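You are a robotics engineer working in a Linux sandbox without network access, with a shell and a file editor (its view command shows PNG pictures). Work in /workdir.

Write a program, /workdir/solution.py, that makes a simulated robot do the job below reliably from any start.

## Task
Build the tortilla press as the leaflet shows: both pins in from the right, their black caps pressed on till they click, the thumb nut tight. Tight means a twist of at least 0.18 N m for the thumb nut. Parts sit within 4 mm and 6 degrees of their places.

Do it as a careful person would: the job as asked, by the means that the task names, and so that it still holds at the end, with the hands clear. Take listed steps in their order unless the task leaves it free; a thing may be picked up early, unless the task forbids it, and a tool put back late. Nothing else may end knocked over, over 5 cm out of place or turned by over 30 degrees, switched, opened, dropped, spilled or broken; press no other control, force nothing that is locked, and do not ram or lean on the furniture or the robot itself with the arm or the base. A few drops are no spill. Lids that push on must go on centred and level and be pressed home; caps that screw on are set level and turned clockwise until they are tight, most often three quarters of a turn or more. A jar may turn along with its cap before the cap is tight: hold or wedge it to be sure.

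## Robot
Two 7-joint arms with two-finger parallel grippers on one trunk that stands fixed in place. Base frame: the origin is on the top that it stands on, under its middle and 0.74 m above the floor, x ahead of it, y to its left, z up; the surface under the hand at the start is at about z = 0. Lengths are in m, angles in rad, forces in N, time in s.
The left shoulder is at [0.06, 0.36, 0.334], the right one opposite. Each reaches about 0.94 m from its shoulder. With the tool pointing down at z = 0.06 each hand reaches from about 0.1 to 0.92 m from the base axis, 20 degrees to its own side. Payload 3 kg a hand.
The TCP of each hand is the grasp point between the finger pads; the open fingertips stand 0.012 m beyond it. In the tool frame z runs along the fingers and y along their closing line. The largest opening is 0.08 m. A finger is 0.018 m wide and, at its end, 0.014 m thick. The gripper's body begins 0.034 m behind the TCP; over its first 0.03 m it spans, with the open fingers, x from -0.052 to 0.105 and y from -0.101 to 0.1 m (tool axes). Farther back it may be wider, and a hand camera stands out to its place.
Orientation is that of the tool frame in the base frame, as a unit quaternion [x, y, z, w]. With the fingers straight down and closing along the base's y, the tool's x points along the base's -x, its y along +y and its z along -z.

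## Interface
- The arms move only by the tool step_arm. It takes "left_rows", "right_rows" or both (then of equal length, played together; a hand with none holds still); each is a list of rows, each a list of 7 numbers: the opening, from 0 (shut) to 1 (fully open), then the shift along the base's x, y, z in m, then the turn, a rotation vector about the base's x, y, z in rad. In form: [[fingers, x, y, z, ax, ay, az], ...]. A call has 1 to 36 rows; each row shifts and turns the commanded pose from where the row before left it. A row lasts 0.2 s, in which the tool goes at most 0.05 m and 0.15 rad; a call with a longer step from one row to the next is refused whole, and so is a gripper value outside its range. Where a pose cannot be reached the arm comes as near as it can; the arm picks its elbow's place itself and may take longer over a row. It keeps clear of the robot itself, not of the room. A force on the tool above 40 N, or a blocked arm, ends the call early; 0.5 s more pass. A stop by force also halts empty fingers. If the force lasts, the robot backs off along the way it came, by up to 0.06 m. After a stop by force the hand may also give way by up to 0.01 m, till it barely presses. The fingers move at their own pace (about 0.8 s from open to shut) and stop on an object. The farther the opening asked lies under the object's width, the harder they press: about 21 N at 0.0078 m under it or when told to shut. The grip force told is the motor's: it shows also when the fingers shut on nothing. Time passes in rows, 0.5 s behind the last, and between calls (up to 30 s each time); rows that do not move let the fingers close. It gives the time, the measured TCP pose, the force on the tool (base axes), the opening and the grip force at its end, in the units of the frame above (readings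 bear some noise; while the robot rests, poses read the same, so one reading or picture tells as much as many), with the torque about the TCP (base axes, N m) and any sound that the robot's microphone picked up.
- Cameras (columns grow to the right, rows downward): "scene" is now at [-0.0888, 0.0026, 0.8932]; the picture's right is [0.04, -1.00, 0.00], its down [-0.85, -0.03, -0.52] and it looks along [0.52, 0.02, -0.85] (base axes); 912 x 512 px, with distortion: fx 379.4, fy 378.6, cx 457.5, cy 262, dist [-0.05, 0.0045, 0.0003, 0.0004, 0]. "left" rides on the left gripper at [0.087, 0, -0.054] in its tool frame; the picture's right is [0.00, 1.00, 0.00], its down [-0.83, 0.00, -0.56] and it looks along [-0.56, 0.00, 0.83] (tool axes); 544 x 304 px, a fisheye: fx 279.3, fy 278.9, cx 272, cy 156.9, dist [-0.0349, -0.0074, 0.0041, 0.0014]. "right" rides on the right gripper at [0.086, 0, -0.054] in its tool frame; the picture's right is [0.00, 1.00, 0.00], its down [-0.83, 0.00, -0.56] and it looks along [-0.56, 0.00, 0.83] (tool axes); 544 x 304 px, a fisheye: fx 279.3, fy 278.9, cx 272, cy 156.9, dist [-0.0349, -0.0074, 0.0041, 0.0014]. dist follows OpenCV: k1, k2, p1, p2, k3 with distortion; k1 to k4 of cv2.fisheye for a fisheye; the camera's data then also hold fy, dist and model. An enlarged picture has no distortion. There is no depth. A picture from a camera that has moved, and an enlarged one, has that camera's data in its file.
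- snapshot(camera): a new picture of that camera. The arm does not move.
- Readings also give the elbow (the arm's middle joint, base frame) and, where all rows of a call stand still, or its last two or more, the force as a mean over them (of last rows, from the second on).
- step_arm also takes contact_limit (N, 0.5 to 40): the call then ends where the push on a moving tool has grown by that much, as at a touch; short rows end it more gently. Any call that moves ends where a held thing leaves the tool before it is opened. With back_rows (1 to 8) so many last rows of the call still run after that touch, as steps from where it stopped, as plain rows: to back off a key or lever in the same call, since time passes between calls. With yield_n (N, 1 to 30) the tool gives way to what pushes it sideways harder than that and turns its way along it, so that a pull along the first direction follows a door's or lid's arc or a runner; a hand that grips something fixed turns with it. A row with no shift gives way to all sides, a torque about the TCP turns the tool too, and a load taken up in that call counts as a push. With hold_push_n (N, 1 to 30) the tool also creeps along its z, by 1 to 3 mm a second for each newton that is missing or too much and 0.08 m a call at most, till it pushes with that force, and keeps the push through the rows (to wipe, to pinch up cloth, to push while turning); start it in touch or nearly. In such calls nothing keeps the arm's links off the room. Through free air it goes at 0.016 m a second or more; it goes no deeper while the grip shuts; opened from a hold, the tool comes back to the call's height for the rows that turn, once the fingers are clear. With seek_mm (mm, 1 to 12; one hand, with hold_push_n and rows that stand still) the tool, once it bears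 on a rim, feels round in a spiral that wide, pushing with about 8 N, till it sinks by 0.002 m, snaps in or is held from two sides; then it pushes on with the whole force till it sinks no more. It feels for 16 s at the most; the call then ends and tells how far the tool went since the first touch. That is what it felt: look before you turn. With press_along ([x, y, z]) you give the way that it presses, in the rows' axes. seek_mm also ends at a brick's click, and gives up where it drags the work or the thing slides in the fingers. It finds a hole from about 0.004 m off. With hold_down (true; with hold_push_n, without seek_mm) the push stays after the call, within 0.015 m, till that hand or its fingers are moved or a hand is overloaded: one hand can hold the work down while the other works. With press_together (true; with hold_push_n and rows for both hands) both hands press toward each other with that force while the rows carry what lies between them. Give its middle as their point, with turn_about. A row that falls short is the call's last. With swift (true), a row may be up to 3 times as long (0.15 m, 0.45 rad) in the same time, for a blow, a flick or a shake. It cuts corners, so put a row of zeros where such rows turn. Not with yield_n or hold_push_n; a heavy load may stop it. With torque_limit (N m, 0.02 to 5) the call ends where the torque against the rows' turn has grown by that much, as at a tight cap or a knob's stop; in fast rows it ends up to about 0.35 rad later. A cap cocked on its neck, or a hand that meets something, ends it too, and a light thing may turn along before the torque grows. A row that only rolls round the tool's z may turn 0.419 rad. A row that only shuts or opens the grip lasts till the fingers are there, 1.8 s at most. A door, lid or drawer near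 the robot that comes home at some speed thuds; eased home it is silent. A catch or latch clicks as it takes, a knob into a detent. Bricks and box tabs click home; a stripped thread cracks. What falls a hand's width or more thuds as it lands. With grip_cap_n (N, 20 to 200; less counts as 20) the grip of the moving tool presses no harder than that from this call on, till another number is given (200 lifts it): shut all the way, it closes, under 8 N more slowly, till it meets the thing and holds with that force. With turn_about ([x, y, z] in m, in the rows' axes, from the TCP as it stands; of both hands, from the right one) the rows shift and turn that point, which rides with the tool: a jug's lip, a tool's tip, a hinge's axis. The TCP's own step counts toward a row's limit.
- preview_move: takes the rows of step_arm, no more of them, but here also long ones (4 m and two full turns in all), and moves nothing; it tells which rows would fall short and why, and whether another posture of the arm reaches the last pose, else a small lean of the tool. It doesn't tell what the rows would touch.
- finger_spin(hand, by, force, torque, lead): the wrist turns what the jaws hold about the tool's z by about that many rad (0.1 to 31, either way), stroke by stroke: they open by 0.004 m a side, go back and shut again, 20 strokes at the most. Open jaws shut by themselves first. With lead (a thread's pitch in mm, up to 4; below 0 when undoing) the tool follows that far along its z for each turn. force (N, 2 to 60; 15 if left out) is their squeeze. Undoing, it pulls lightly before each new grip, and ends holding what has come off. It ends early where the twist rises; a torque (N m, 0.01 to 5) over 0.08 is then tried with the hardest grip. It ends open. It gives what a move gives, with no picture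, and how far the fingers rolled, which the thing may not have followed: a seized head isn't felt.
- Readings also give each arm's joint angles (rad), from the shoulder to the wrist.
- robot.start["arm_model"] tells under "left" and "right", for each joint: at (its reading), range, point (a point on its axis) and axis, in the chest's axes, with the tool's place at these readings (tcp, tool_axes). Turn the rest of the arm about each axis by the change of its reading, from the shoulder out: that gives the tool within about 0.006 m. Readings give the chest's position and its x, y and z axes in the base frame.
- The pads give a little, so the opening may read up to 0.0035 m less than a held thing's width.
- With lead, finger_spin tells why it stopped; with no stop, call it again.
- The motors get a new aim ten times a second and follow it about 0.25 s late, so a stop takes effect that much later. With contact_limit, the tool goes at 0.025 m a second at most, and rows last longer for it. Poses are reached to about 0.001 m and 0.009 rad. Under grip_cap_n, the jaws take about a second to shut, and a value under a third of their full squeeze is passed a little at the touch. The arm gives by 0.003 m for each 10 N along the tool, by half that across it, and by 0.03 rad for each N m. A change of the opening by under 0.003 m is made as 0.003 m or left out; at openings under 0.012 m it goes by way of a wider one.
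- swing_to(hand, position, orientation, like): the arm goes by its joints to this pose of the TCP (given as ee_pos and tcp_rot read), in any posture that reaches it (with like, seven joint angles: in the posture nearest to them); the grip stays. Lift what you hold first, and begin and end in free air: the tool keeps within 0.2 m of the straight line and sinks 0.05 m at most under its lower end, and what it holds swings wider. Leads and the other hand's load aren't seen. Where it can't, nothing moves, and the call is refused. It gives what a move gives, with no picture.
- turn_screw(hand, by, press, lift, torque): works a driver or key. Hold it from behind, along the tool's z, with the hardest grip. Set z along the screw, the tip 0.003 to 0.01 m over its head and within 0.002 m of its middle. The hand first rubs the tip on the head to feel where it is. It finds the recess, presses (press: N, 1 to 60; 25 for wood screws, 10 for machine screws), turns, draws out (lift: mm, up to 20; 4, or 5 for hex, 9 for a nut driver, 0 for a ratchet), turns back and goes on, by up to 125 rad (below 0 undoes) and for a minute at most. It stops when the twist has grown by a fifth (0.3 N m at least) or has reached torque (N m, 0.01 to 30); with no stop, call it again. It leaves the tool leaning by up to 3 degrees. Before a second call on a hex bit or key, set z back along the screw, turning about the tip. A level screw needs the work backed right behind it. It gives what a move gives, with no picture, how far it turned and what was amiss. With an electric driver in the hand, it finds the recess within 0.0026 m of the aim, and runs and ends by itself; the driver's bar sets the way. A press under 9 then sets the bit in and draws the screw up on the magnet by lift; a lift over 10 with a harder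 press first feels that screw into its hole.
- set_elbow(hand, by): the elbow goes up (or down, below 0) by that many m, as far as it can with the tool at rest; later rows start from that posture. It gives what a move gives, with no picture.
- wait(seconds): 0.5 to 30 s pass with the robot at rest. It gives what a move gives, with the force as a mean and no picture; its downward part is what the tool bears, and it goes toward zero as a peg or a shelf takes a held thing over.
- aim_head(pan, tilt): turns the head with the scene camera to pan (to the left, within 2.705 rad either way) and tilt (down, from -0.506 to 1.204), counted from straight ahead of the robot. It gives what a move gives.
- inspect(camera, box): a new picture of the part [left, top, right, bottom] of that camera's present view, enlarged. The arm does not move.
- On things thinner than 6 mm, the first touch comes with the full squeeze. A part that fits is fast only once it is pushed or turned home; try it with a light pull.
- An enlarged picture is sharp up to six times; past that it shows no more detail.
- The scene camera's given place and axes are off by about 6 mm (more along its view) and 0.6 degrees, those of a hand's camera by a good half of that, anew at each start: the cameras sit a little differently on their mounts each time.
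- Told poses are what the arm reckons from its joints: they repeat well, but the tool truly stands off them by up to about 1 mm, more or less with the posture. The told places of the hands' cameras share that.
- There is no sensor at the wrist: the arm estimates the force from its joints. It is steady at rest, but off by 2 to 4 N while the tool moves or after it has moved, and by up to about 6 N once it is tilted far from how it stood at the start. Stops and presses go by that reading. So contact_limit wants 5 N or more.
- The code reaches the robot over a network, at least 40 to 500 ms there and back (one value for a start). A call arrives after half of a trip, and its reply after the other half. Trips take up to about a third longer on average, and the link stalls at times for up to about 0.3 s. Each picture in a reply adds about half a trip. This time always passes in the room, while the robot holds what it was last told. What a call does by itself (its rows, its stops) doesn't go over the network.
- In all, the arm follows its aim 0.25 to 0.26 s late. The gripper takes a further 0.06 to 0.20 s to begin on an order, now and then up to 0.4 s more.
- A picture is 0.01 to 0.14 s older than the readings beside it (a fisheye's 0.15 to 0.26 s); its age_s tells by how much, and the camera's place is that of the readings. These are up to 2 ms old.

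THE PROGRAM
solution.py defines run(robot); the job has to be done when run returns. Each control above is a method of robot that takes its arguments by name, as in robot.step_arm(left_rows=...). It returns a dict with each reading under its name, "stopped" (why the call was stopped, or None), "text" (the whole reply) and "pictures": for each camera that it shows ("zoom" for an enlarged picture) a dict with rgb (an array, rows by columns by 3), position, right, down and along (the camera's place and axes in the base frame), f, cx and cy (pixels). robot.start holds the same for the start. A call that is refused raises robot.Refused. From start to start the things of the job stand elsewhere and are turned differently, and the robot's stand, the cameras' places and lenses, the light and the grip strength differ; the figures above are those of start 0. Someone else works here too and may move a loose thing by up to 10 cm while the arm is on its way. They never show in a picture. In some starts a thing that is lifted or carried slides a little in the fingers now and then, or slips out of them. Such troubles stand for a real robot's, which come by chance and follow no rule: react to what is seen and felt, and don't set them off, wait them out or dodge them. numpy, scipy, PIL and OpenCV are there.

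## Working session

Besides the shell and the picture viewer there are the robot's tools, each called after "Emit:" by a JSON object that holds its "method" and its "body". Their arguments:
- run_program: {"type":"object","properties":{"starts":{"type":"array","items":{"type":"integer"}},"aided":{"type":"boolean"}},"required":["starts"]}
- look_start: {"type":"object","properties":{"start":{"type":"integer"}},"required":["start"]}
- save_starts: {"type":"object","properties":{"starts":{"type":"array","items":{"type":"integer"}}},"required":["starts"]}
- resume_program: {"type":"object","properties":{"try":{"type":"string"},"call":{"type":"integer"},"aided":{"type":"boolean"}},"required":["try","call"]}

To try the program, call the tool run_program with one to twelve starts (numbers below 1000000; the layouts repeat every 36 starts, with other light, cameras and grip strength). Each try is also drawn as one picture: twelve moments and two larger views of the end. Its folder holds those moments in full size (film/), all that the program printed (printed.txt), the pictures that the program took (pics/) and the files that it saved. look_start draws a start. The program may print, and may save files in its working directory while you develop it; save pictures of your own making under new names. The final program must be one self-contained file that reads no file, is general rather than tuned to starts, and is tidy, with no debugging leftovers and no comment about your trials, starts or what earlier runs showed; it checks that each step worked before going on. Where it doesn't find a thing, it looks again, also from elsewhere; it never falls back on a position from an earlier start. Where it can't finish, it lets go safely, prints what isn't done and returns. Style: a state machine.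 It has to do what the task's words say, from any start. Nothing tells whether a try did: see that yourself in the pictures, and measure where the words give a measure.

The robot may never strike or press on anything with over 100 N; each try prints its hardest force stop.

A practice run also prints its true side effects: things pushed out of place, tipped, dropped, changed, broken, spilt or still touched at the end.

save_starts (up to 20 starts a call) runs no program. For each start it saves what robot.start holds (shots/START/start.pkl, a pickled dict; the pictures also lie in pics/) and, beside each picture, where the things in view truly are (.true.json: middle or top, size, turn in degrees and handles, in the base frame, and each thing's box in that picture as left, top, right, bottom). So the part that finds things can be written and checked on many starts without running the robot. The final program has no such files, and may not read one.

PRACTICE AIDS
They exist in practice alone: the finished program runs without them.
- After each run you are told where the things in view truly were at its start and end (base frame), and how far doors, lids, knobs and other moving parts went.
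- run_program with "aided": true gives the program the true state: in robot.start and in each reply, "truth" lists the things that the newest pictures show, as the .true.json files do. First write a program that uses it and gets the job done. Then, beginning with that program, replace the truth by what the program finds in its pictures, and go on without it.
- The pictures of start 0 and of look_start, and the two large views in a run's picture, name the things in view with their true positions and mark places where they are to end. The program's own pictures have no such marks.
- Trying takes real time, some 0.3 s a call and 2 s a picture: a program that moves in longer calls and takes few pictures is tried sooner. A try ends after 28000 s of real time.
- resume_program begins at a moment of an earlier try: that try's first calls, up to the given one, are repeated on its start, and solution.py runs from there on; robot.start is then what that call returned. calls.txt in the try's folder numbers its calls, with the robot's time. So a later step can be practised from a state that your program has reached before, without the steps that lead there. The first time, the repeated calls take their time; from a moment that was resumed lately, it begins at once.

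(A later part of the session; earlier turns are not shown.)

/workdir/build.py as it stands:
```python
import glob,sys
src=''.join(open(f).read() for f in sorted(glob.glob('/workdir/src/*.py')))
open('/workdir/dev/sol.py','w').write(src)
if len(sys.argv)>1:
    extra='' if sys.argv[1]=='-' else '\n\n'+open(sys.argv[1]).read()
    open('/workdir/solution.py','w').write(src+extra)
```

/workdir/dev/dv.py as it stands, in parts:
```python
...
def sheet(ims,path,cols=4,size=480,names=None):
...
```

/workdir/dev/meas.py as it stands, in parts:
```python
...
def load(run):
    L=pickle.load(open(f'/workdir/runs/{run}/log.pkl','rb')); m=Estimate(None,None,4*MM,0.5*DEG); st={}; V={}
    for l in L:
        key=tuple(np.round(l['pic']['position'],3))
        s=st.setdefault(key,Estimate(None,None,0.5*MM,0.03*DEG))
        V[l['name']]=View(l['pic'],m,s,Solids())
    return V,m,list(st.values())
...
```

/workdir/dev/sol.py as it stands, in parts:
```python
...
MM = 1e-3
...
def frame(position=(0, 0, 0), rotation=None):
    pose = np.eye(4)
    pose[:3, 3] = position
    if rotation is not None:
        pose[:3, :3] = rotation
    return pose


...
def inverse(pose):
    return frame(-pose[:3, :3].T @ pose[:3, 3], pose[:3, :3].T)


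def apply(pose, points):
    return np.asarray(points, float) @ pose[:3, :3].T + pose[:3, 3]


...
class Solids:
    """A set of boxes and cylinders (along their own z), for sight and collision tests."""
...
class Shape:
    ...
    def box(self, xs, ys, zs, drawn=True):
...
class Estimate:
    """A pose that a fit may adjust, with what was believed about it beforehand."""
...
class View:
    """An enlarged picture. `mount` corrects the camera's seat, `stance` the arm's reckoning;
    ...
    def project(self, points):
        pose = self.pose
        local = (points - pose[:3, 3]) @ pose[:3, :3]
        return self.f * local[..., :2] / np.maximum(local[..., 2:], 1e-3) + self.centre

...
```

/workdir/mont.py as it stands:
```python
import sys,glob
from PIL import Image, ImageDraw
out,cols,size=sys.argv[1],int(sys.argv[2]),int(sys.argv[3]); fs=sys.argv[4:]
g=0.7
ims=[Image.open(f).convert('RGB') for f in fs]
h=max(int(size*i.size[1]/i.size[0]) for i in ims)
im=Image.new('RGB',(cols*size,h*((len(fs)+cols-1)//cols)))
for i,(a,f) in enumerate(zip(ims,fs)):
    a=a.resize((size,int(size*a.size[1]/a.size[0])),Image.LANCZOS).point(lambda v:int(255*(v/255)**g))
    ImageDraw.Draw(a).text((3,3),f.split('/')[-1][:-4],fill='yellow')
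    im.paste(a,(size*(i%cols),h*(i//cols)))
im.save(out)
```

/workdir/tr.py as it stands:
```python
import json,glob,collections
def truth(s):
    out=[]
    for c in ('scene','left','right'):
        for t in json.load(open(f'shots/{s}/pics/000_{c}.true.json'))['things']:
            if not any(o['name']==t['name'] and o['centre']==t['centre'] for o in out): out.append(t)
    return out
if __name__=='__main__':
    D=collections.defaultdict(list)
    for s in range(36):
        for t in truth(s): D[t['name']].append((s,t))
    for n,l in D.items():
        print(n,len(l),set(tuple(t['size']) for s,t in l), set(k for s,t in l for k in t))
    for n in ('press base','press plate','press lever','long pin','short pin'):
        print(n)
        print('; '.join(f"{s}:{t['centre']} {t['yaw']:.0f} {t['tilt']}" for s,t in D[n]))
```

```bash
cd /workdir; head -c 6500 runs/008_start4/printed.txt | cut -c1-150 | grep -v '^left_' ; head -22 runs/008_start5/printed.txt | cut -c1-190; cat runs/008_start2/printed.txt; ls runs/008_start2; python3 mont.py v/a.png 2 900 runs/008_start2/0*[ekmn2].png
```

```text
swing err [-0.4   -0.7    0.     0.115  0.     0.   ] t: 1.5
right_ee_pos: [0.4996, -0.2007, 0.25]
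right_tcp_rot: [0.0, 1.0, 0.001, 0.0]
right_ft_force: [-0.7, 1.5, 1.9]
right_wrist_torque: [-0.2, -0.02, 0.11]
right_gripper_width: 0.08
right_grasp_force: 0.1
right_joint angles: [0.382, -0.126, -0.035, 2.445, -0.003, 0.822, 0.349]
right_elbow: [0.1001, -0.347, 0.658]
chest position: [-0.0002, 0.0, 0.334]
chest axes: [[1.0, -0.0001, 0.0], [0.0001, 1.0, 0.0], [0.0, 0.0, 1.0]]
head pan, tilt: [-0.075, 0.991]
cmd [0. 0. 0. 0. 0. 0.] got [ 0.3   0.8   0.   -0.11  0.11  0.  ] err [-0.1   0.1   0.    0.    0.11  0.  ] F [-0.9, 1.2, 1.6] dt 0.8
cmd [0. 0. 0. 0. 0. 0.] got [0.1 0.  0.1 0.  0.  0. ] err [0.   0.1  0.1  0.   0.11 0.  ] F [-0.8, 1.2, 1.7] dt 1.6
cmd [0.2 0.  0.  0.  0.  0. ] got [0. 0. 0. 0. 0. 0.] err [-0.2   0.1   0.1   0.    0.11  0.  ] F [-0.8, 1.2, 1.7] dt 0.8
cmd [0.2 0.  0.  0.  0.  0. ] got [0. 0. 0. 0. 0. 0.] err [-0.4   0.1   0.1   0.    0.11  0.  ] F [-0.8, 1.2, 1.7] dt 0.8
cmd [0.5 0.  0.  0.  0.  0. ] got [ 0.9 -0.2 -0.1  0.   0.   0. ] err [ 0.   -0.1   0.    0.    0.11  0.  ] F [-0.9, 0.7, 2.2] dt 0.9
cmd [1. 0. 0. 0. 0. 0.] got [ 1.1  0.1 -0.1  0.   0.   0. ] err [ 0.1   0.   -0.1   0.    0.11  0.  ] F [-0.6, 0.4, 1.2] dt 0.8
cmd [2. 0. 0. 0. 0. 0.] got [ 2.  -0.1  0.1  0.   0.   0. ] err [ 0.1  -0.1   0.    0.    0.11  0.  ] F [-1.9, -0.9, 0.6] dt 0.8
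cmd [-0.2  0.   0.   0.   0.   0. ] got [-0.2  0.  -0.2  0.   0.   0. ] err [ 0.1  -0.1  -0.2   0.    0.11  0.  ] F [-1.9, -0.9, 0.7] dt 0.8
cmd [-0.2  0.   0.   0.   0.   0. ] got [0.1 0.  0.  0.  0.  0. ] err [ 0.4  -0.1  -0.2   0.    0.11  0.  ] F [-1.9, -0.8, 0.8] dt 0.8
cmd [-0.5  0.   0.   0.   0.   0. ] got [-1.   0.3  0.1  0.   0.   0. ] err [-0.1   0.2  -0.1   0.    0.11  0.  ] F [-0.3, 0.7, 0.7] dt 0.8
cmd [-1.  0.  0.  0.  0.  0.] got [-1.1 -0.2 -0.1  0.   0.   0. ] err [-0.2   0.   -0.2   0.    0.11  0.  ] F [-0.2, 0.8, 0.5] dt 0.8
cmd [-2.  0.  0.  0.  0.  0.] got [-2.1  0.2  0.   0.   0.   0. ] err [-0.3   0.2  -0.2   0.    0.11  0.  ] F [1.7, 0.8, -0.6] dt 0.8
cmd [20.  0.  0.  0.  0.  0.] got [20.1  -0.2   0.2   0.    0.11  0.  ] err [-0.2   0.    0.    0.    0.23  0.  ] F [-1.4, 1.5, 1.0] dt 0.8
cmd [-20.   0.   0.   0.   0.   0.] got [-20.5    0.    -0.1    0.    -0.23   0.  ] err [-0.7  0.  -0.1  0.   0.   0. ] F [0.4, -1.0, 1.0] dt 0.8
cmd [0.  0.2 0.  0.  0.  0. ] got [0.1  0.   0.   0.   0.11 0.  ] err [-0.6  -0.2  -0.1   0.    0.11  0.  ] F [0.5, -1.0, 0.9] dt 0.8
cmd [0.  0.2 0.  0.  0.  0. ] got [0.1 0.  0.  0.  0.  0. ] err [-0.5  -0.4  -0.1   0.    0.11  0.  ] F [0.5, -1.0, 0.9] dt 0.8
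cmd [0.  0.5 0.  0.  0.  0. ] got [0.2 0.8 0.1 0.  0.  0. ] err [-0.3  -0.1   0.    0.    0.11  0.  ] F [-0.4, -1.1, 1.4] dt 0.8
cmd [0. 1. 0. 0. 0. 0.] got [0.  1.3 0.  0.  0.  0. ] err [-0.3   0.2   0.    0.    0.11  0.  ] F [-0.3, -0.8, 1.3] dt 0.8
cmd [0. 2. 0. 0. 0. 0.] got [ 0.2  1.9 -0.2  0.   0.   0. ] err [-0.1   0.1  -0.2   0.    0.11  0.  ] F [-0.6, -1.0, 0.7] dt 0.8
cmd [ 0.  -0.2  0.   0.   0.   0. ] got [ 0.  -0.1 -0.1  0.   0.   0. ] err [-0.1   0.2  -0.3   0.    0.11  0.  ] F [-0.6, -1.1, 0.7] dt 0.8
cmd [ 0.  -0.2  0.   0.   0.   0. ] got [0. 0. 0. 0. 0. 0.] err [-0.1   0.4  -0.3   0.    0.11  0.  ] F [-0.7, -1.0, 0.8] dt 0.8
cmd [ 0.  -0.5  0.   0.   0.   0. ] got [-0.1 -1.1  0.   0.   0.   0. ] err [-0.2  -0.2  -0.3   0.    0.11  0.  ] F [-1.0, 0.4, 1.4] dt 0.8
cmd [ 0. -1.  0.  0.  0.  0.] got [-0.1 -1.  -0.3  0.   0.   0. ] err [-0.3  -0.2  -0.6   0.    0.11  0.  ] F [-0.5, 0.9, 1.1] dt 0.8
cmd [ 0. -2.  0.  0.  0.  0.] got [-0.1 -1.9  0.2  0.   0.   0. ] err [-0.4  -0.1  -0.4   0.    0.11  0.  ] F [-0.5, -0.4, 1.3] dt 0.8
cmd [ 0. 20.  0.  0.  0.  0.] got [ 0.   20.    0.2  -0.11  0.    0.  ] err [-0.4  -0.1  -0.2  -0.11  0.11  0.  ] F [-0.3, -1.3, 1.1] dt 0.8
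cmd [  0. -20.   0.   0.   0.   0.] got [  0.5  -20.3   -0.2    0.23   0.    -0.  ] err [ 0.1  -0.4  -0.4   0.11  0.11  0.  ] F [-2.1, 2.4, 2.2] dt 0.
cmd [0.  0.  0.2 0.  0.  0. ] got [ 0.    0.2   0.1  -0.11 -0.    0.  ] err [ 0.1  -0.2  -0.5   0.    0.11  0.  ] F [-2.1, 2.5, 2.1] dt 0.8
cmd [0.  0.  0.2 0.  0.  0. ] got [ 0.  -0.1  0.8  0.   0.   0. ] err [ 0.1  -0.3   0.1   0.    0.11  0.  ] F [-1.6, 1.7, 2.0] dt 0.8
cmd [0.  0.  0.5 0.  0.  0. ] got [0. 0. 0. 0. 0. 0.] err [ 0.1  -0.3  -0.4   0.    0.11  0.  ] F [-1.6, 1.7, 2.0] dt 0.8
cmd [0. 0. 1. 0. 0. 0.] got [-0.2  0.2  1.4  0.   0.   0. ] err [-0.1  -0.1   0.    0.    0.11  0.  ] F [-0.6, 2.1, 1.5] dt 0.8
cmd [0. 0. 2. 0. 0. 0.] got [ 0.1   0.    2.1   0.   -0.11  0.  ] err [ 0.  -0.1  0.1  0.   0.   0. ] F [0.4, -0.9, 0.4] dt 0.8
cmd [ 0.   0.  -0.2  0.   0.   0. ] got [ 0.   -0.1  -0.3   0.    0.11  0.  ] err [ 0.   -0.2   0.    0.    0.11  0.  ] F [0.3, -0.9, 0.4] dt 0.8
cmd [ 0.   0.  -0.2  0.   0.   0. ] got [0.  0.  0.1 0.  0.  0. ] err [ 0.   -0.2   0.3   0.    0.11  0.  ] F [0.2, -0.9, 0.4] dt 0.8
cmd [ 0.   0.  -0.5  0.   0.   0. ] got [-0.3 -0.1 -1.2  0.   0.   0. ] err [-0.3  -0.3  -0.4   0.    0.11  0.  ] F [0.1, -0.4, 1.4] dt 0.8
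cmd [ 0.  0. -1.  0.  0.  0.] got [ 0.4 -0.1 -0.9  0.   0.   0. ] err [ 0.1  -0.4  -0.3   0.    0.11  0.  ] F [-0.6, -0.3, 1.1] dt 0.8
cmd [ 0.  0. -2.  0.  0.  0.] got [ 0.   0.1 -1.4  0.   0.   0. ] err [ 0.1  -0.3   0.3   0.    0.11  0.  ] F [0.4, -0.9, 1.2] dt 0.8
cmd [ 0.  0. 20.  0.  0.  0.] got [-0.2  -0.2  20.    0.   -0.11  0.  ] err [-0.1 -0.5  0.3  0.   0.   0. ] F [-0.6, 0.3, 0.4] dt 0.8
cmd [  0.   0. -20.   0.   0.   0.] got [  0.1    0.3  -20.8    0.     0.11   0.  ] err [ 0.   -0.2  -0.5   0.    0.11  0.  ] F [-0.8, -0.1, 1.3] dt 0
cmd [0.  0.  0.  0.2 0.  0. ] got [0.  0.1 0.3 0.  0.  0. ] err [ 0.   -0.1  -0.2  -0.2   0.11  0.  ] F [-0.8, 0.0, 1.3] dt 0.8
cmd [0.  0.  0.  0.5 0.  0. ] got [ 0.1   0.    0.    0.46 -0.11 -0.  ] err [ 0.1  -0.1  -0.2  -0.24  0.    0.  ] F [-1.1, 0.7, 1.1] dt 0.8
cmd [0. 0. 0. 2. 0. 0.] got [ 0.1   0.3   0.1   2.29 -0.11 -0.  ] err [ 0.2   0.2  -0.1   0.05 -0.11 -0.  ] F [-1.6, 0.4, 2.0] dt 0.8
cmd [ 0.   0.   0.  -0.2  0.   0. ] got [ 0.   -0.1  -0.1  -0.11  0.   -0.  ] err [ 0.2   0.1  -0.2   0.14 -0.11 -0.  ] F [-1.7, 0.4, 1.9] dt 0.8
cmd [ 0.   0.   0.  -0.5  0.   0. ] got [ 0.
like [ 0.445 -0.07  -0.     2.381  0.     0.831  0.446] [ True] got [0.326, -0.07, 0.119, 2.382, 0.009, 0.829, 0.438] dt 1.1
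[0 0 0 0 0 0] mine [ 0.326 -0.072  0.119  2.383  0.01   0.828  0.438] got [ 0.326 -0.07   0.119  2.381  0.01   0.829  0.436] dt 1.4
[ 0.     0.    -0.005  0.     0.     0.   ] mine [ 0.326 -0.062  0.119  2.387  0.01   0.817  0.438] got [ 0.326 -0.061  0.119  2.386  0.01   0.817  0.436] dt 0.9
[ 0.    0.   -0.06  0.    0.    0.  ] mine [ 0.325  0.053  0.119  2.431 -0.012  0.657  0.454] got [ 0.325  0.056  0.12   2.429 -0.01   0.658  0.452] dt 1.4
[0.    0.    0.065 0.    0.    0.   ] mine [ 0.325 -0.069  0.12   2.381  0.011  0.829  0.438] got [ 0.323 -0.07   0.122  2.381  0.012  0.829  0.436] dt 2.7
[0.1 0.  0.  0.  0.  0. ] mine [ 0.287  0.183  0.087  2.056 -0.02   0.903  0.386] got [ 0.407  0.185 -0.038  2.053  0.009  0.906  0.363] dt 1.6
[0. 0. 0. 0. 0. 1.] mine [ 0.33   0.185  0.042  2.054 -0.012  0.904 -0.622] got [ 0.323  0.183  0.051  2.054 -0.014  0.904 -0.625] dt 2.1
[-0.1  0.   0.   0.   0.  -1. ] mine [ 0.391 -0.069  0.054  2.38   0.004  0.832  0.437] got [ 0.382 -0.07   0.063  2.382  0.003  0.831  0.447] dt 2.2
[0.  0.  0.  0.6 0.  0. ] mine [ 0.414 -0.105 -0.095  2.482  0.867  0.761 -0.322] got [ 0.408 -0.103 -0.093  2.48   0.873  0.77  -0.337] dt 1.8
[ 0.   0.   0.  -0.6  0.   0. ] mine [ 0.378 -0.072  0.066  2.382  0.013  0.83   0.432] got [ 0.374 -0.072  0.073  2.382  0.002  0.827  0.447] dt 1.8
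like [-0.211 -0.088  0.654  2.381  0.073  0.833  0.392] [ True] got [-0.188, -0.087, 0.632, 2.381, 0.068, 0.831, 0.396] dt 2.0
[0 0 0 0 0 0] mine [-0.188 -0.089  0.631  2.381  0.07   0.831  0.397] got [-0.187 -0.089  0.63   2.382  0.068  0.831  0.396] dt 1.4
[ 0.     0.    -0.005  0.     0.     0.   ] mine [-0.188 -0.079  0.632  2.388  0.062  0.815  0.403] got [-0.187 -0.077  0.632  2.386  0.059  0.815  0.403] dt 0.9
[ 0.    0.   -0.06  0.    0.    0.  ] mine [-0.19   0.064  0.633  2.432 -0.065  0.655  0.495] got [-0.183  0.065  0.627  2.431 -0.065  0.656  0.494] dt 1.4
[0.    0.    0.065 0.    0.    0.   ] mine [-0.183 -0.089  0.627  2.383  0.066  0.829  0.398] got [-0.175 -0.087  0.618  2.381  0.066  0.829  0.398] dt 2.7
[0.1 0.  0.  0.  0.  0. ] mine [-0.186  0.215  0.579  2.056 -0.15   0.907  0.478] got [-0.239  0.227  0.635  2.051 -0.171  0.915  0.49 ] dt 1.6
[0. 0. 0. 0. 0. 1.] mine [-0.352  0.247  0.755  2.051 -0.214  0.917 -0.48 ] got [-0.332  0.243  0.733  2.053 -0.206  0.915 -0.494] dt 2.2
[-0.1  0.   0.   0.   0.  -1. ] mine [-0.3   -0.095  0.743  2.38   0.084  0.832  0.376] got [-0.278 -0.096  0.719  2.386  0.089  0.826  0.384] dt 2.1
[0.  0.  0.  0.6 0.  0. ] mine [-0.21  -0.119  0.518  2.475  0.945  0.811 -0.374] got [-0.201 -0.117  0.511  2.471  0.935  0.812 -0.368] dt 1.9
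[ 0.   0.   0.  -0.6  0.   0. ] mine [-0.261 -0.094  0.703  2.381  0.083  0.833  0.386] got [-0.246 -0.091  0.689  2.379  0.077  0.838  0.387] dt 1.8
like [ 1.095 -0.088 -0.647  2.381 -0.071  0.832  0.498] [ True] got [1.037, -0.084, -0.59, 2.381, -0.063, 0.833, 0.49] dt 3.1000000000000014
[0 0 0 0 0 0] mine [ 1.037 -0.085 -0.59   2.38  -0.064  0.833  0.492] got [ 1.037 -0.084 -0.588  2.381 -0.063  0.831  0.49 ] dt 1.4
real 27.491404056549072
00_side.png
00_sidez.png
01_side2.png
01_side2z.png
02_back.png
02_backz.png
03_cam.png
03_camz.png
04_down.png
04_downz.png
calls.txt
film
film.png
log.pkl
pics
printed.txt
solution.py
```

View /workdir/v/a.png

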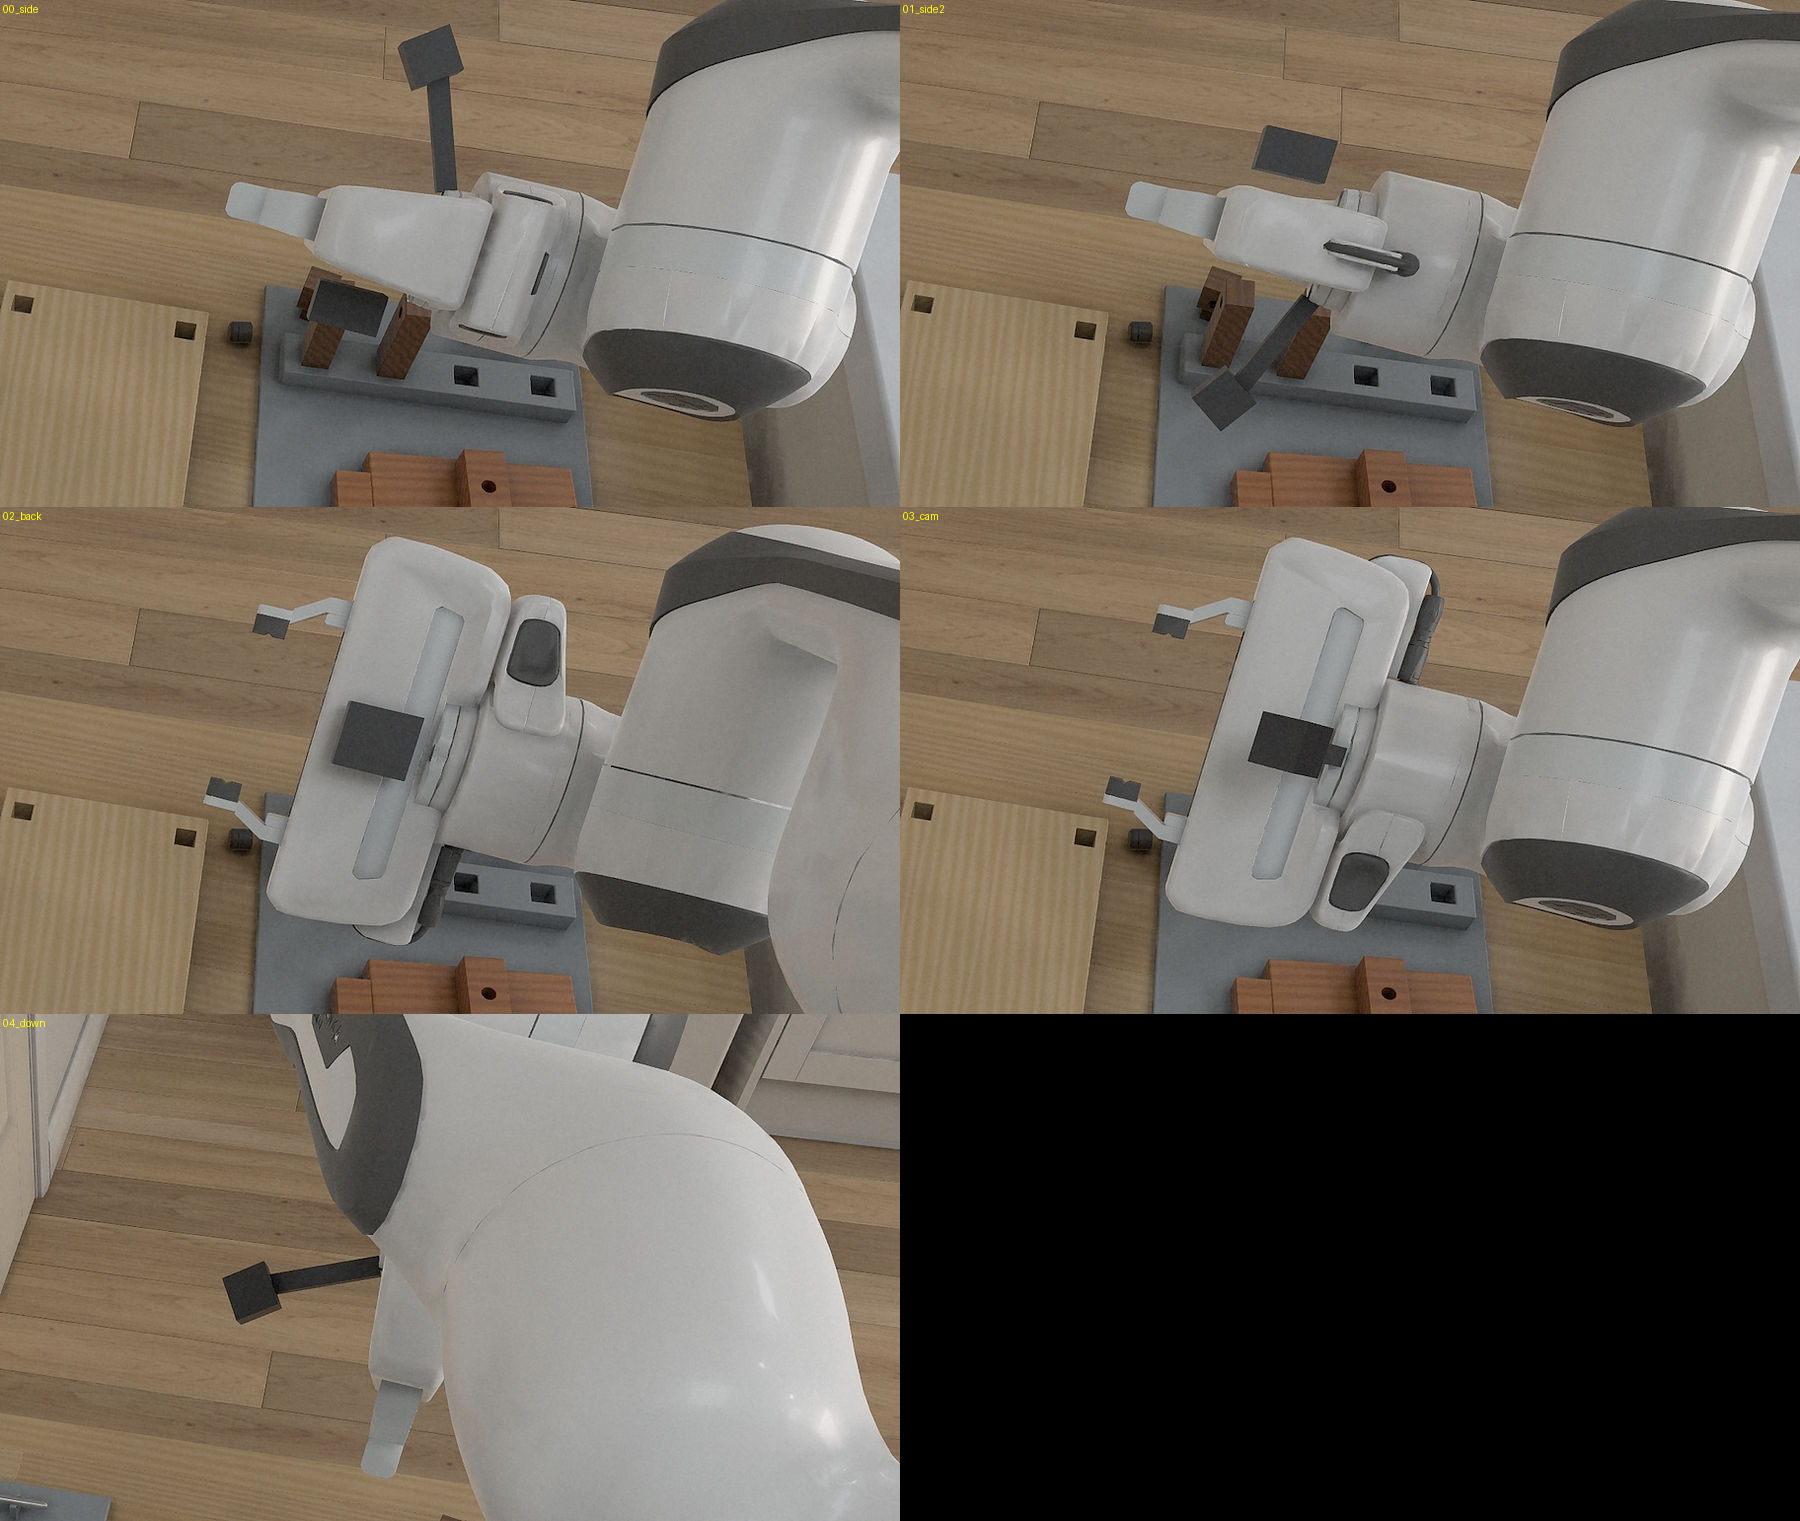

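```bash
cd /workdir
cat > dev/t4.py <<'EOF'
from dv import *
L=pickle.load(open('/workdir/runs/008_start2/log.pkl','rb'))
ims=[]
for l in L:
    if l['name'] not in('00_side','01_side2','02_back','03_cam'): continue
    v=View(l['pic'],Estimate(),Estimate(),Solids()); T=frame(l['st']['right_ee_pos'],Rotation.from_quat(l['st']['right_tcp_rot']).as_matrix())
    ax=0 if 'side' in l['name'] else 1
    a=np.arange(-125,125,.4); z=np.arange(30,-200,-.4)
    P=np.zeros((len(a),len(z),3)); P[...,ax]=a[:,None]; P[...,2]=z[None]
    px=v.project(apply(T,P*MM)).astype('f'); im=cv2.remap(v.rgb,px,None,cv2.INTER_CUBIC); im=(255*(im/255.)**.7).astype(np.uint8)
    for k in range(-120,121,20): i=int(round((k+125)/.4)); im[i,::4]=(255,0,0) if k==0 else (255,255,0); cv2.putText(im,str(k),(2,i),0,.35,(0,0,255))
    for k in range(20,-200,-20): i=int(round((30-k)/.4)); im[::4,i]=(255,0,0) if k==0 else (255,255,0); cv2.putText(im,str(k),(i,10),0,.35,(0,0,255))
    print(l['name'],apply(inverse(T),v.eye))
    ims.append(im)
sheet(ims,'/workdir/v/a.png',cols=2,size=750)
EOF
cd dev; python3 t4.py
```

```text
00_side [ 0.001 -0.741 -0.   ]
01_side2 [ 0.001  0.741 -0.001]
02_back [-0.74  -0.001 -0.001]
03_cam [0.741 0.001 0.002]
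```

View /workdir/v/a.png

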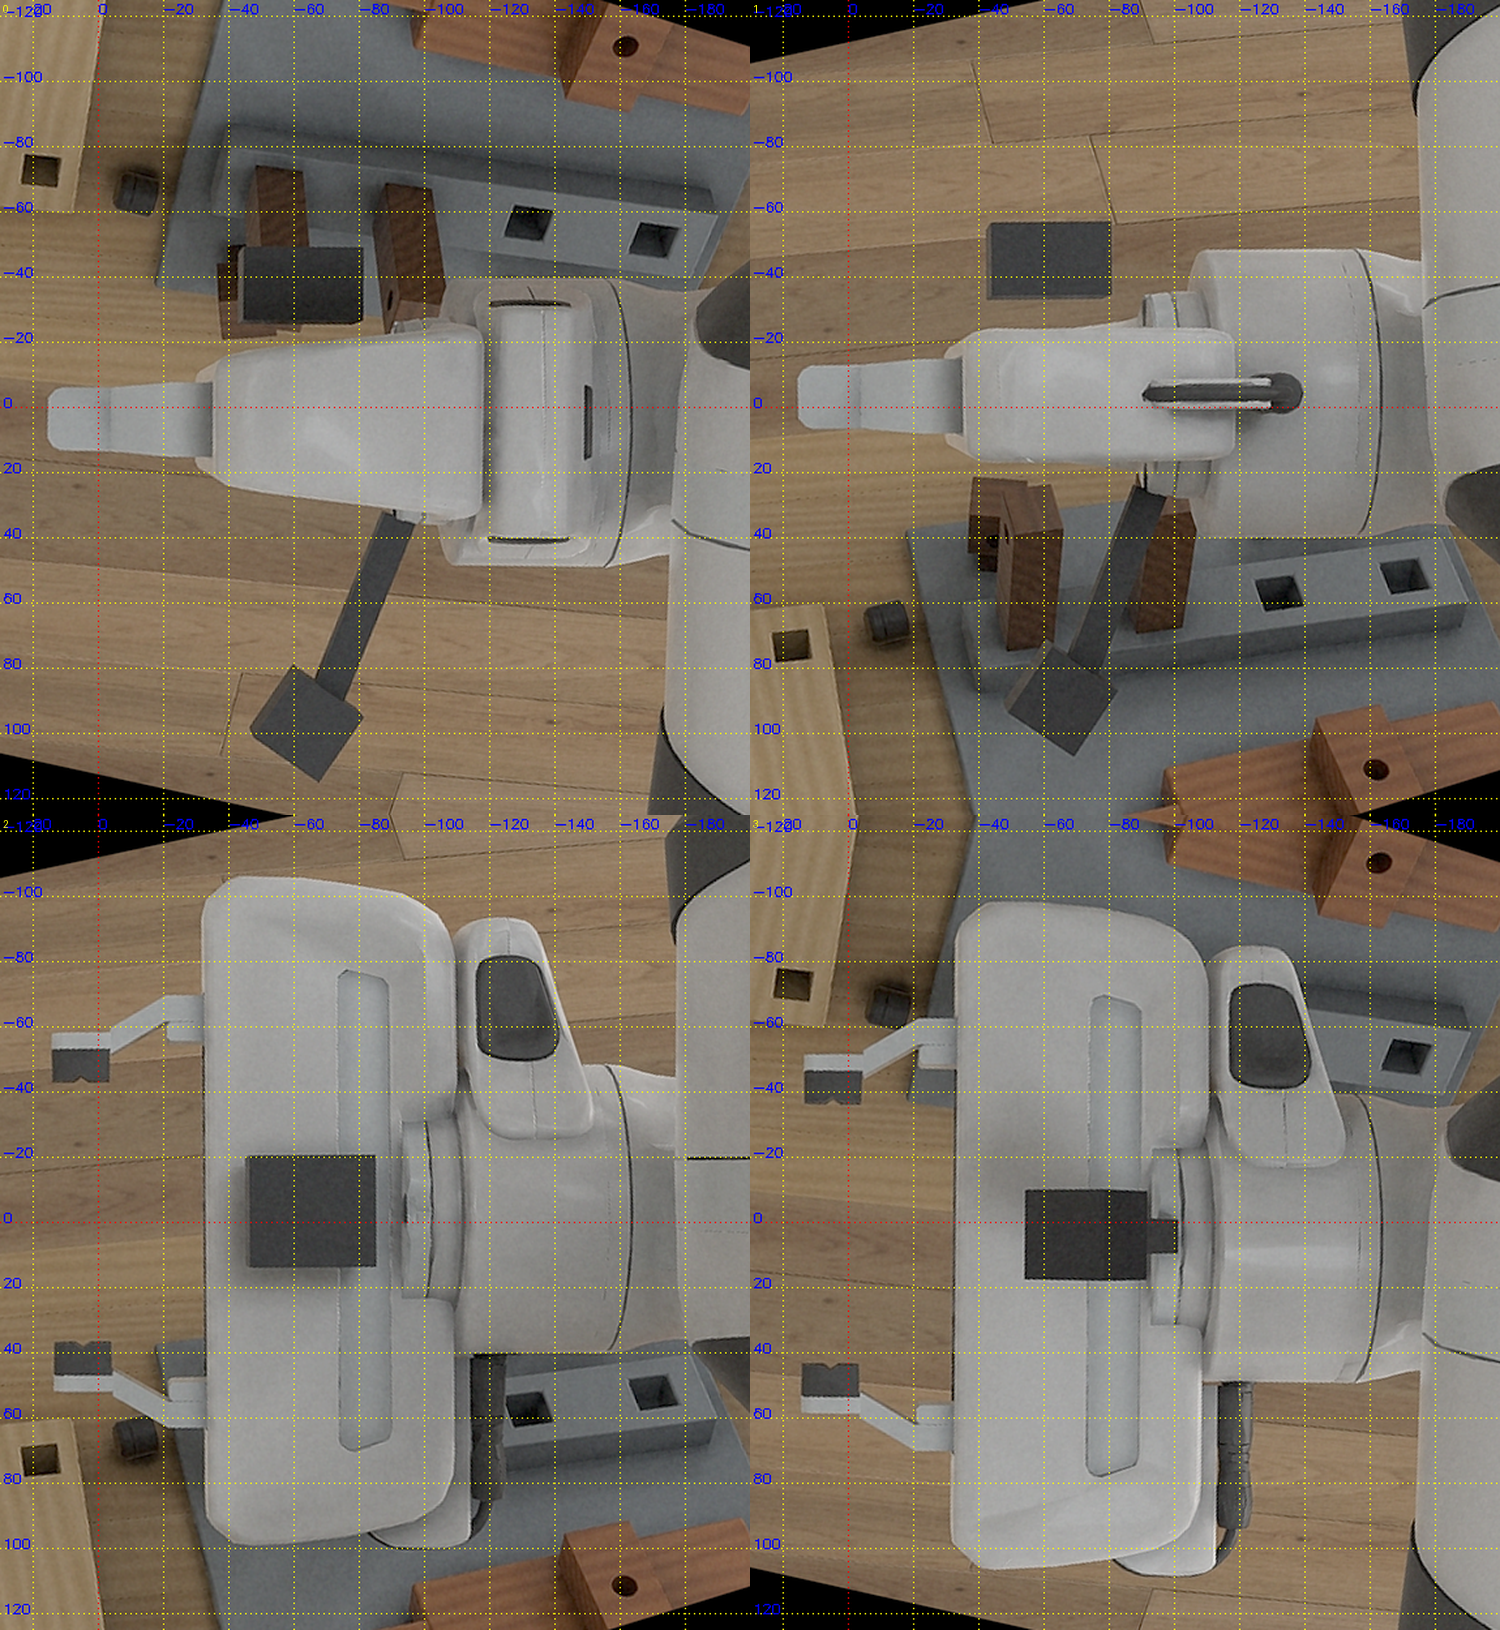

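```bash
cd /workdir; df -h /workdir | tail -1; cat > dev/t5.py <<'EOF'
from dv import *
import os; os.chdir('/workdir')
from tr import truth
def projs(c,P):
    d=P-c['position']; x,y,z=d@c['right'],d@c['down'],d@c['along']
    a,b=x/z,y/z; r2=a*a+b*b; k=c['dist']; s=1+k[0]*r2+k[1]*r2*r2
    return c['cx']+c['f']*a*s-.5, c['cy']+c['fy']*b*s-.5
ims=[]
for s in range(36):
    c=pickle.load(open(f'/workdir/shots/{s}/start.pkl','rb'))['pictures']['scene']
    xs=np.arange(.9,-.1,-.003); ys=np.arange(.66,-.66,-.003)
    P=np.stack([*np.meshgrid(xs,ys,indexing='ij'),np.zeros((len(xs),len(ys)))],-1)
    u,v=projs(c,P); im=cv2.remap(c['rgb'],u.astype('f'),v.astype('f'),cv2.INTER_CUBIC)
    im=(255*(im/255.)**.7).astype(np.uint8)
    for y in (.55,-.5): im[::4,int(round((.66-y)/.003))]=(255,0,0)
    ims.append(im)
sheet(ims,'/workdir/v/a.png',cols=6,size=330)
EOF
cd dev; python3 t5.py
```

```text
/dev/vda        252G  1.8G   80G   3% /
```

View /workdir/v/a.png

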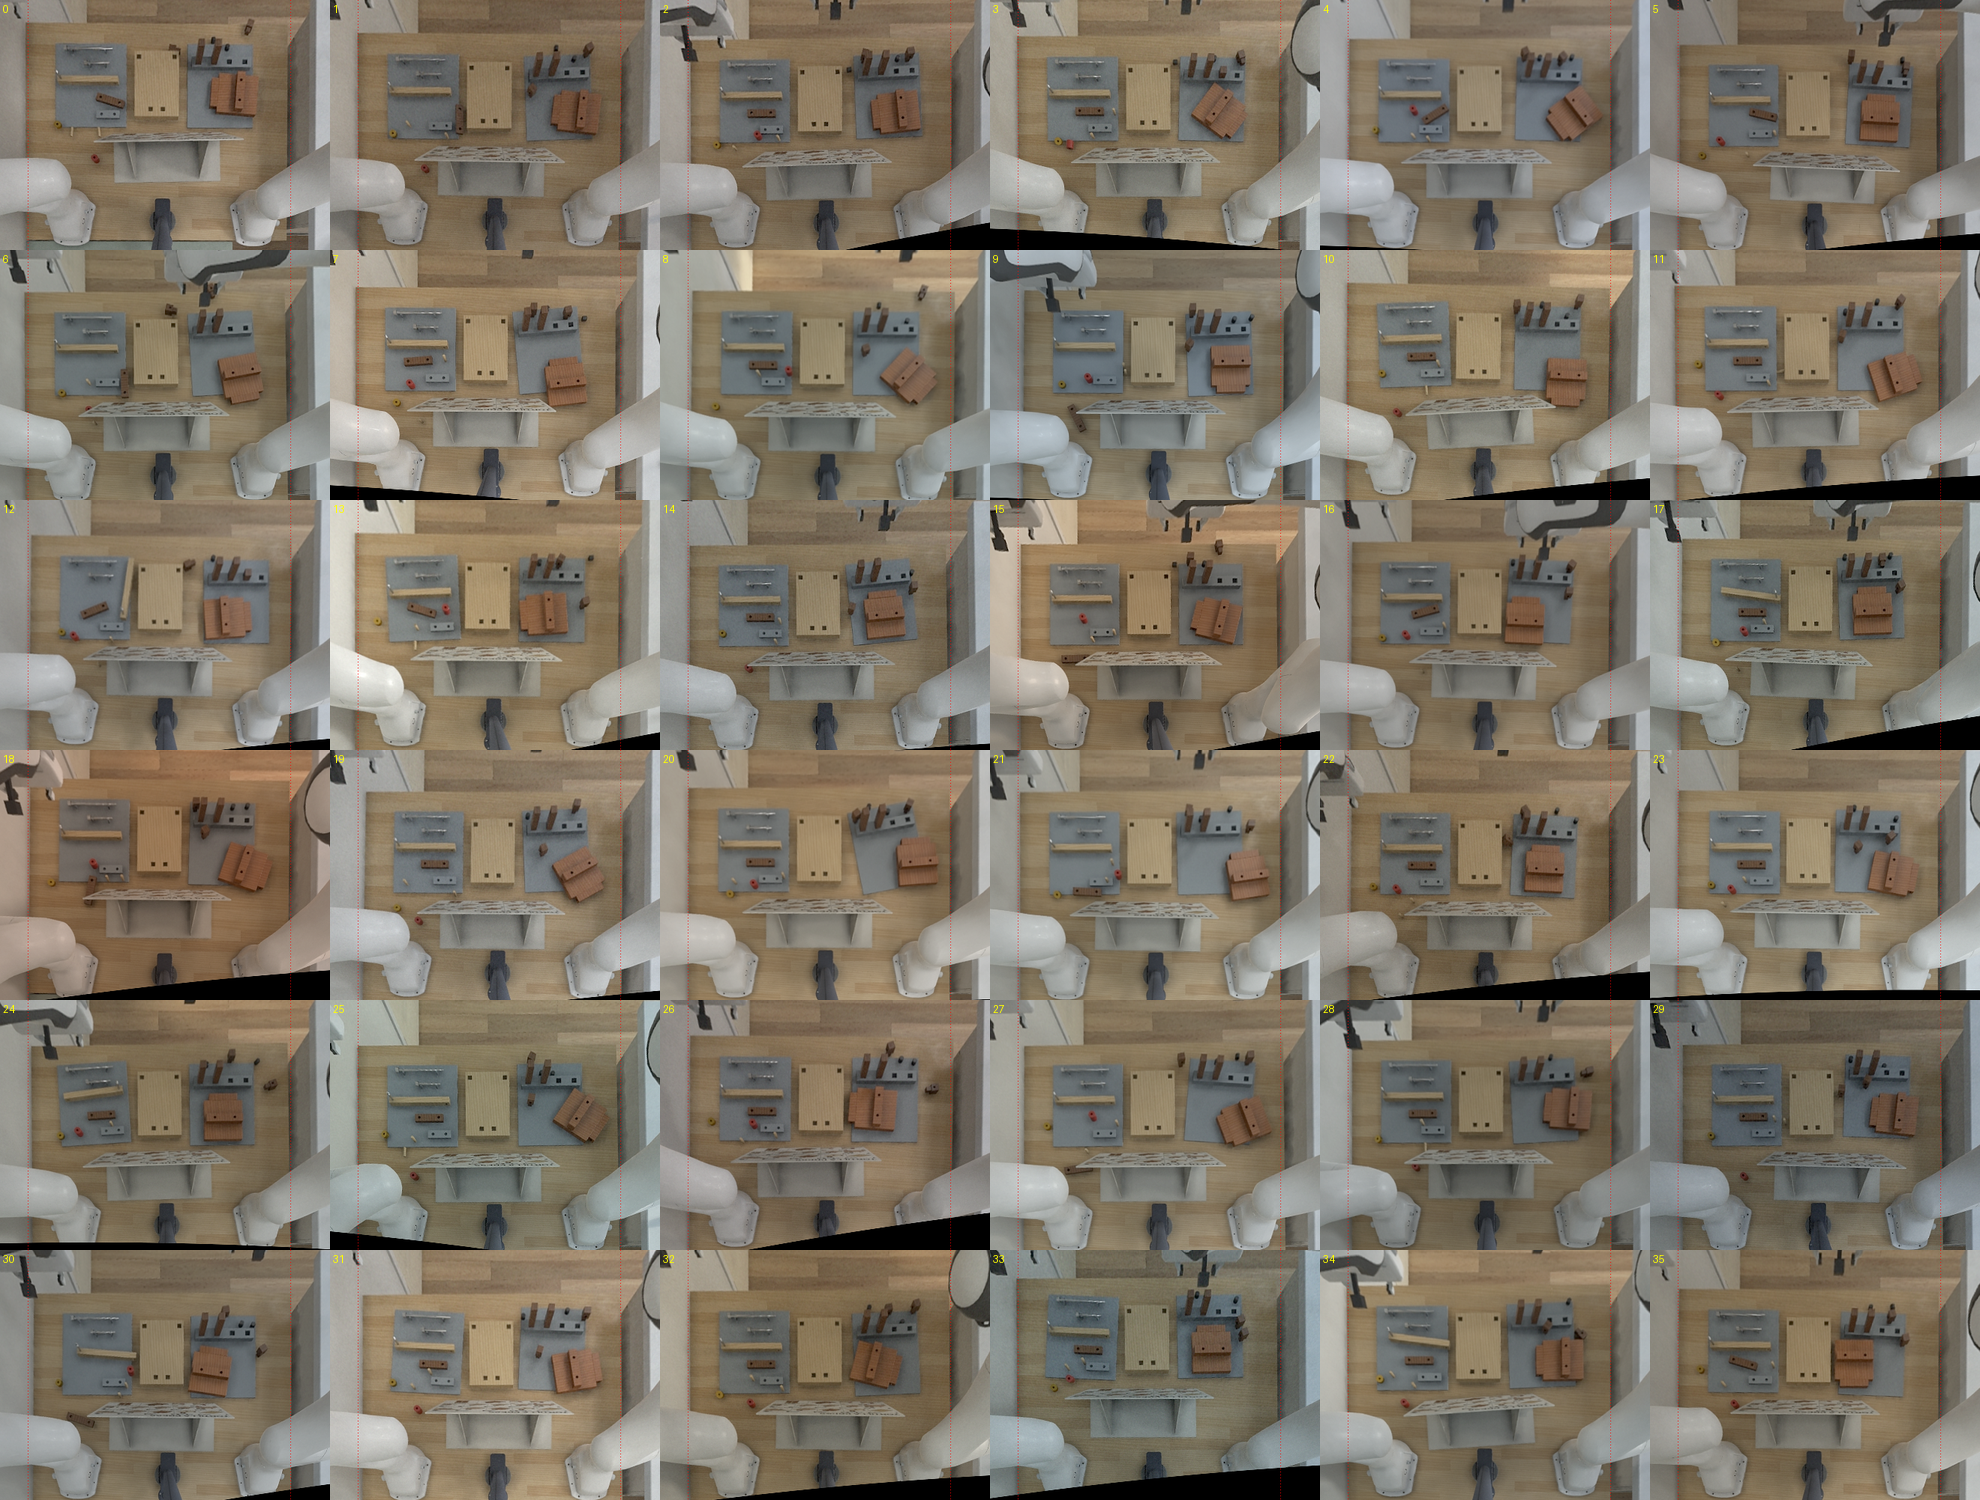

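```bash
cd /workdir; head -8 runs/007_start4/calls.txt | cut -c1-250; cat runs/007_start4/pics/004_zoom.json 2>/dev/null || ls runs/007_start4/pics | head; cat > dev/t6.py <<'EOF'
from dv import *
import re,json
for run,cam in(('007_start4','left'),('007_start2',None),('008_start2','scene')):
  for line in open(f'/workdir/runs/{run}/calls.txt'):
    if 'inspect' not in line: continue
    n=int(re.findall(r'\d+',line)[0]); nums=re.findall(r'-?\d+\.?\d*',line.split('box')[1])[:4]; box=np.array(nums,float)
    cam=re.findall('left|right|scene',line)[0]
    c=json.load(open(f'/workdir/runs/{run}/pics/000_{cam}.json')); z=json.load(open(f'/workdir/runs/{run}/pics/{n:03d}_zoom.json'))
    K=np.array([[c['f'],0,c['cx']],[0,c['fy'],c['cy']],[0,0,1]]); P=np.array([[[box[0],box[1]],[box[2],box[1]],[box[2],box[3]],[box[0],box[3]],[(box[0]+box[2])/2,(box[1]+box[3])/2]]])
    U=(cv2.fisheye.undistortPoints(P,K,np.array(c['dist'])) if cam!='scene' else cv2.undistortPoints(P,K,np.array(c['dist']))).reshape(-1,2)
    if n%3==0: print(cam,box,round(z['f']),(U*z['f']+[z['cx'],z['cy']]).round().ravel())
EOF
cd dev; python3 t6.py
```

```text
1 1.8 s swing_to
2 3.5 s swing_to
3 3.6 s inspect
4 3.9 s inspect
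5 4.3 s inspect
6 4.9 s inspect
7 7.4 s swing_to
8 7.5 s inspect
{"position": [0.5428, 0.2867, 0.3105], "right": [0.0012, 1.0, 0.0015], "down": [0.9444, -0.0017, 0.329], "along": [0.329, 0.0011, -0.9444], "f": 2029.3, "cx": -286.9, "cy": 426.7, "age_s": 0.238}Traceback (most recent call last):
  File "/workdir/dev/t6.py", line 6, in <module>
    n=int(re.findall(r'\d+',line)[0]); nums=re.findall(r'-?\d+\.?\d*',line.split('box')[1])[:4]; box=np.array(nums,float)
                                                                      ~~~~~~~~~~~~~~~~~^^^
IndexError: list index out of range
```

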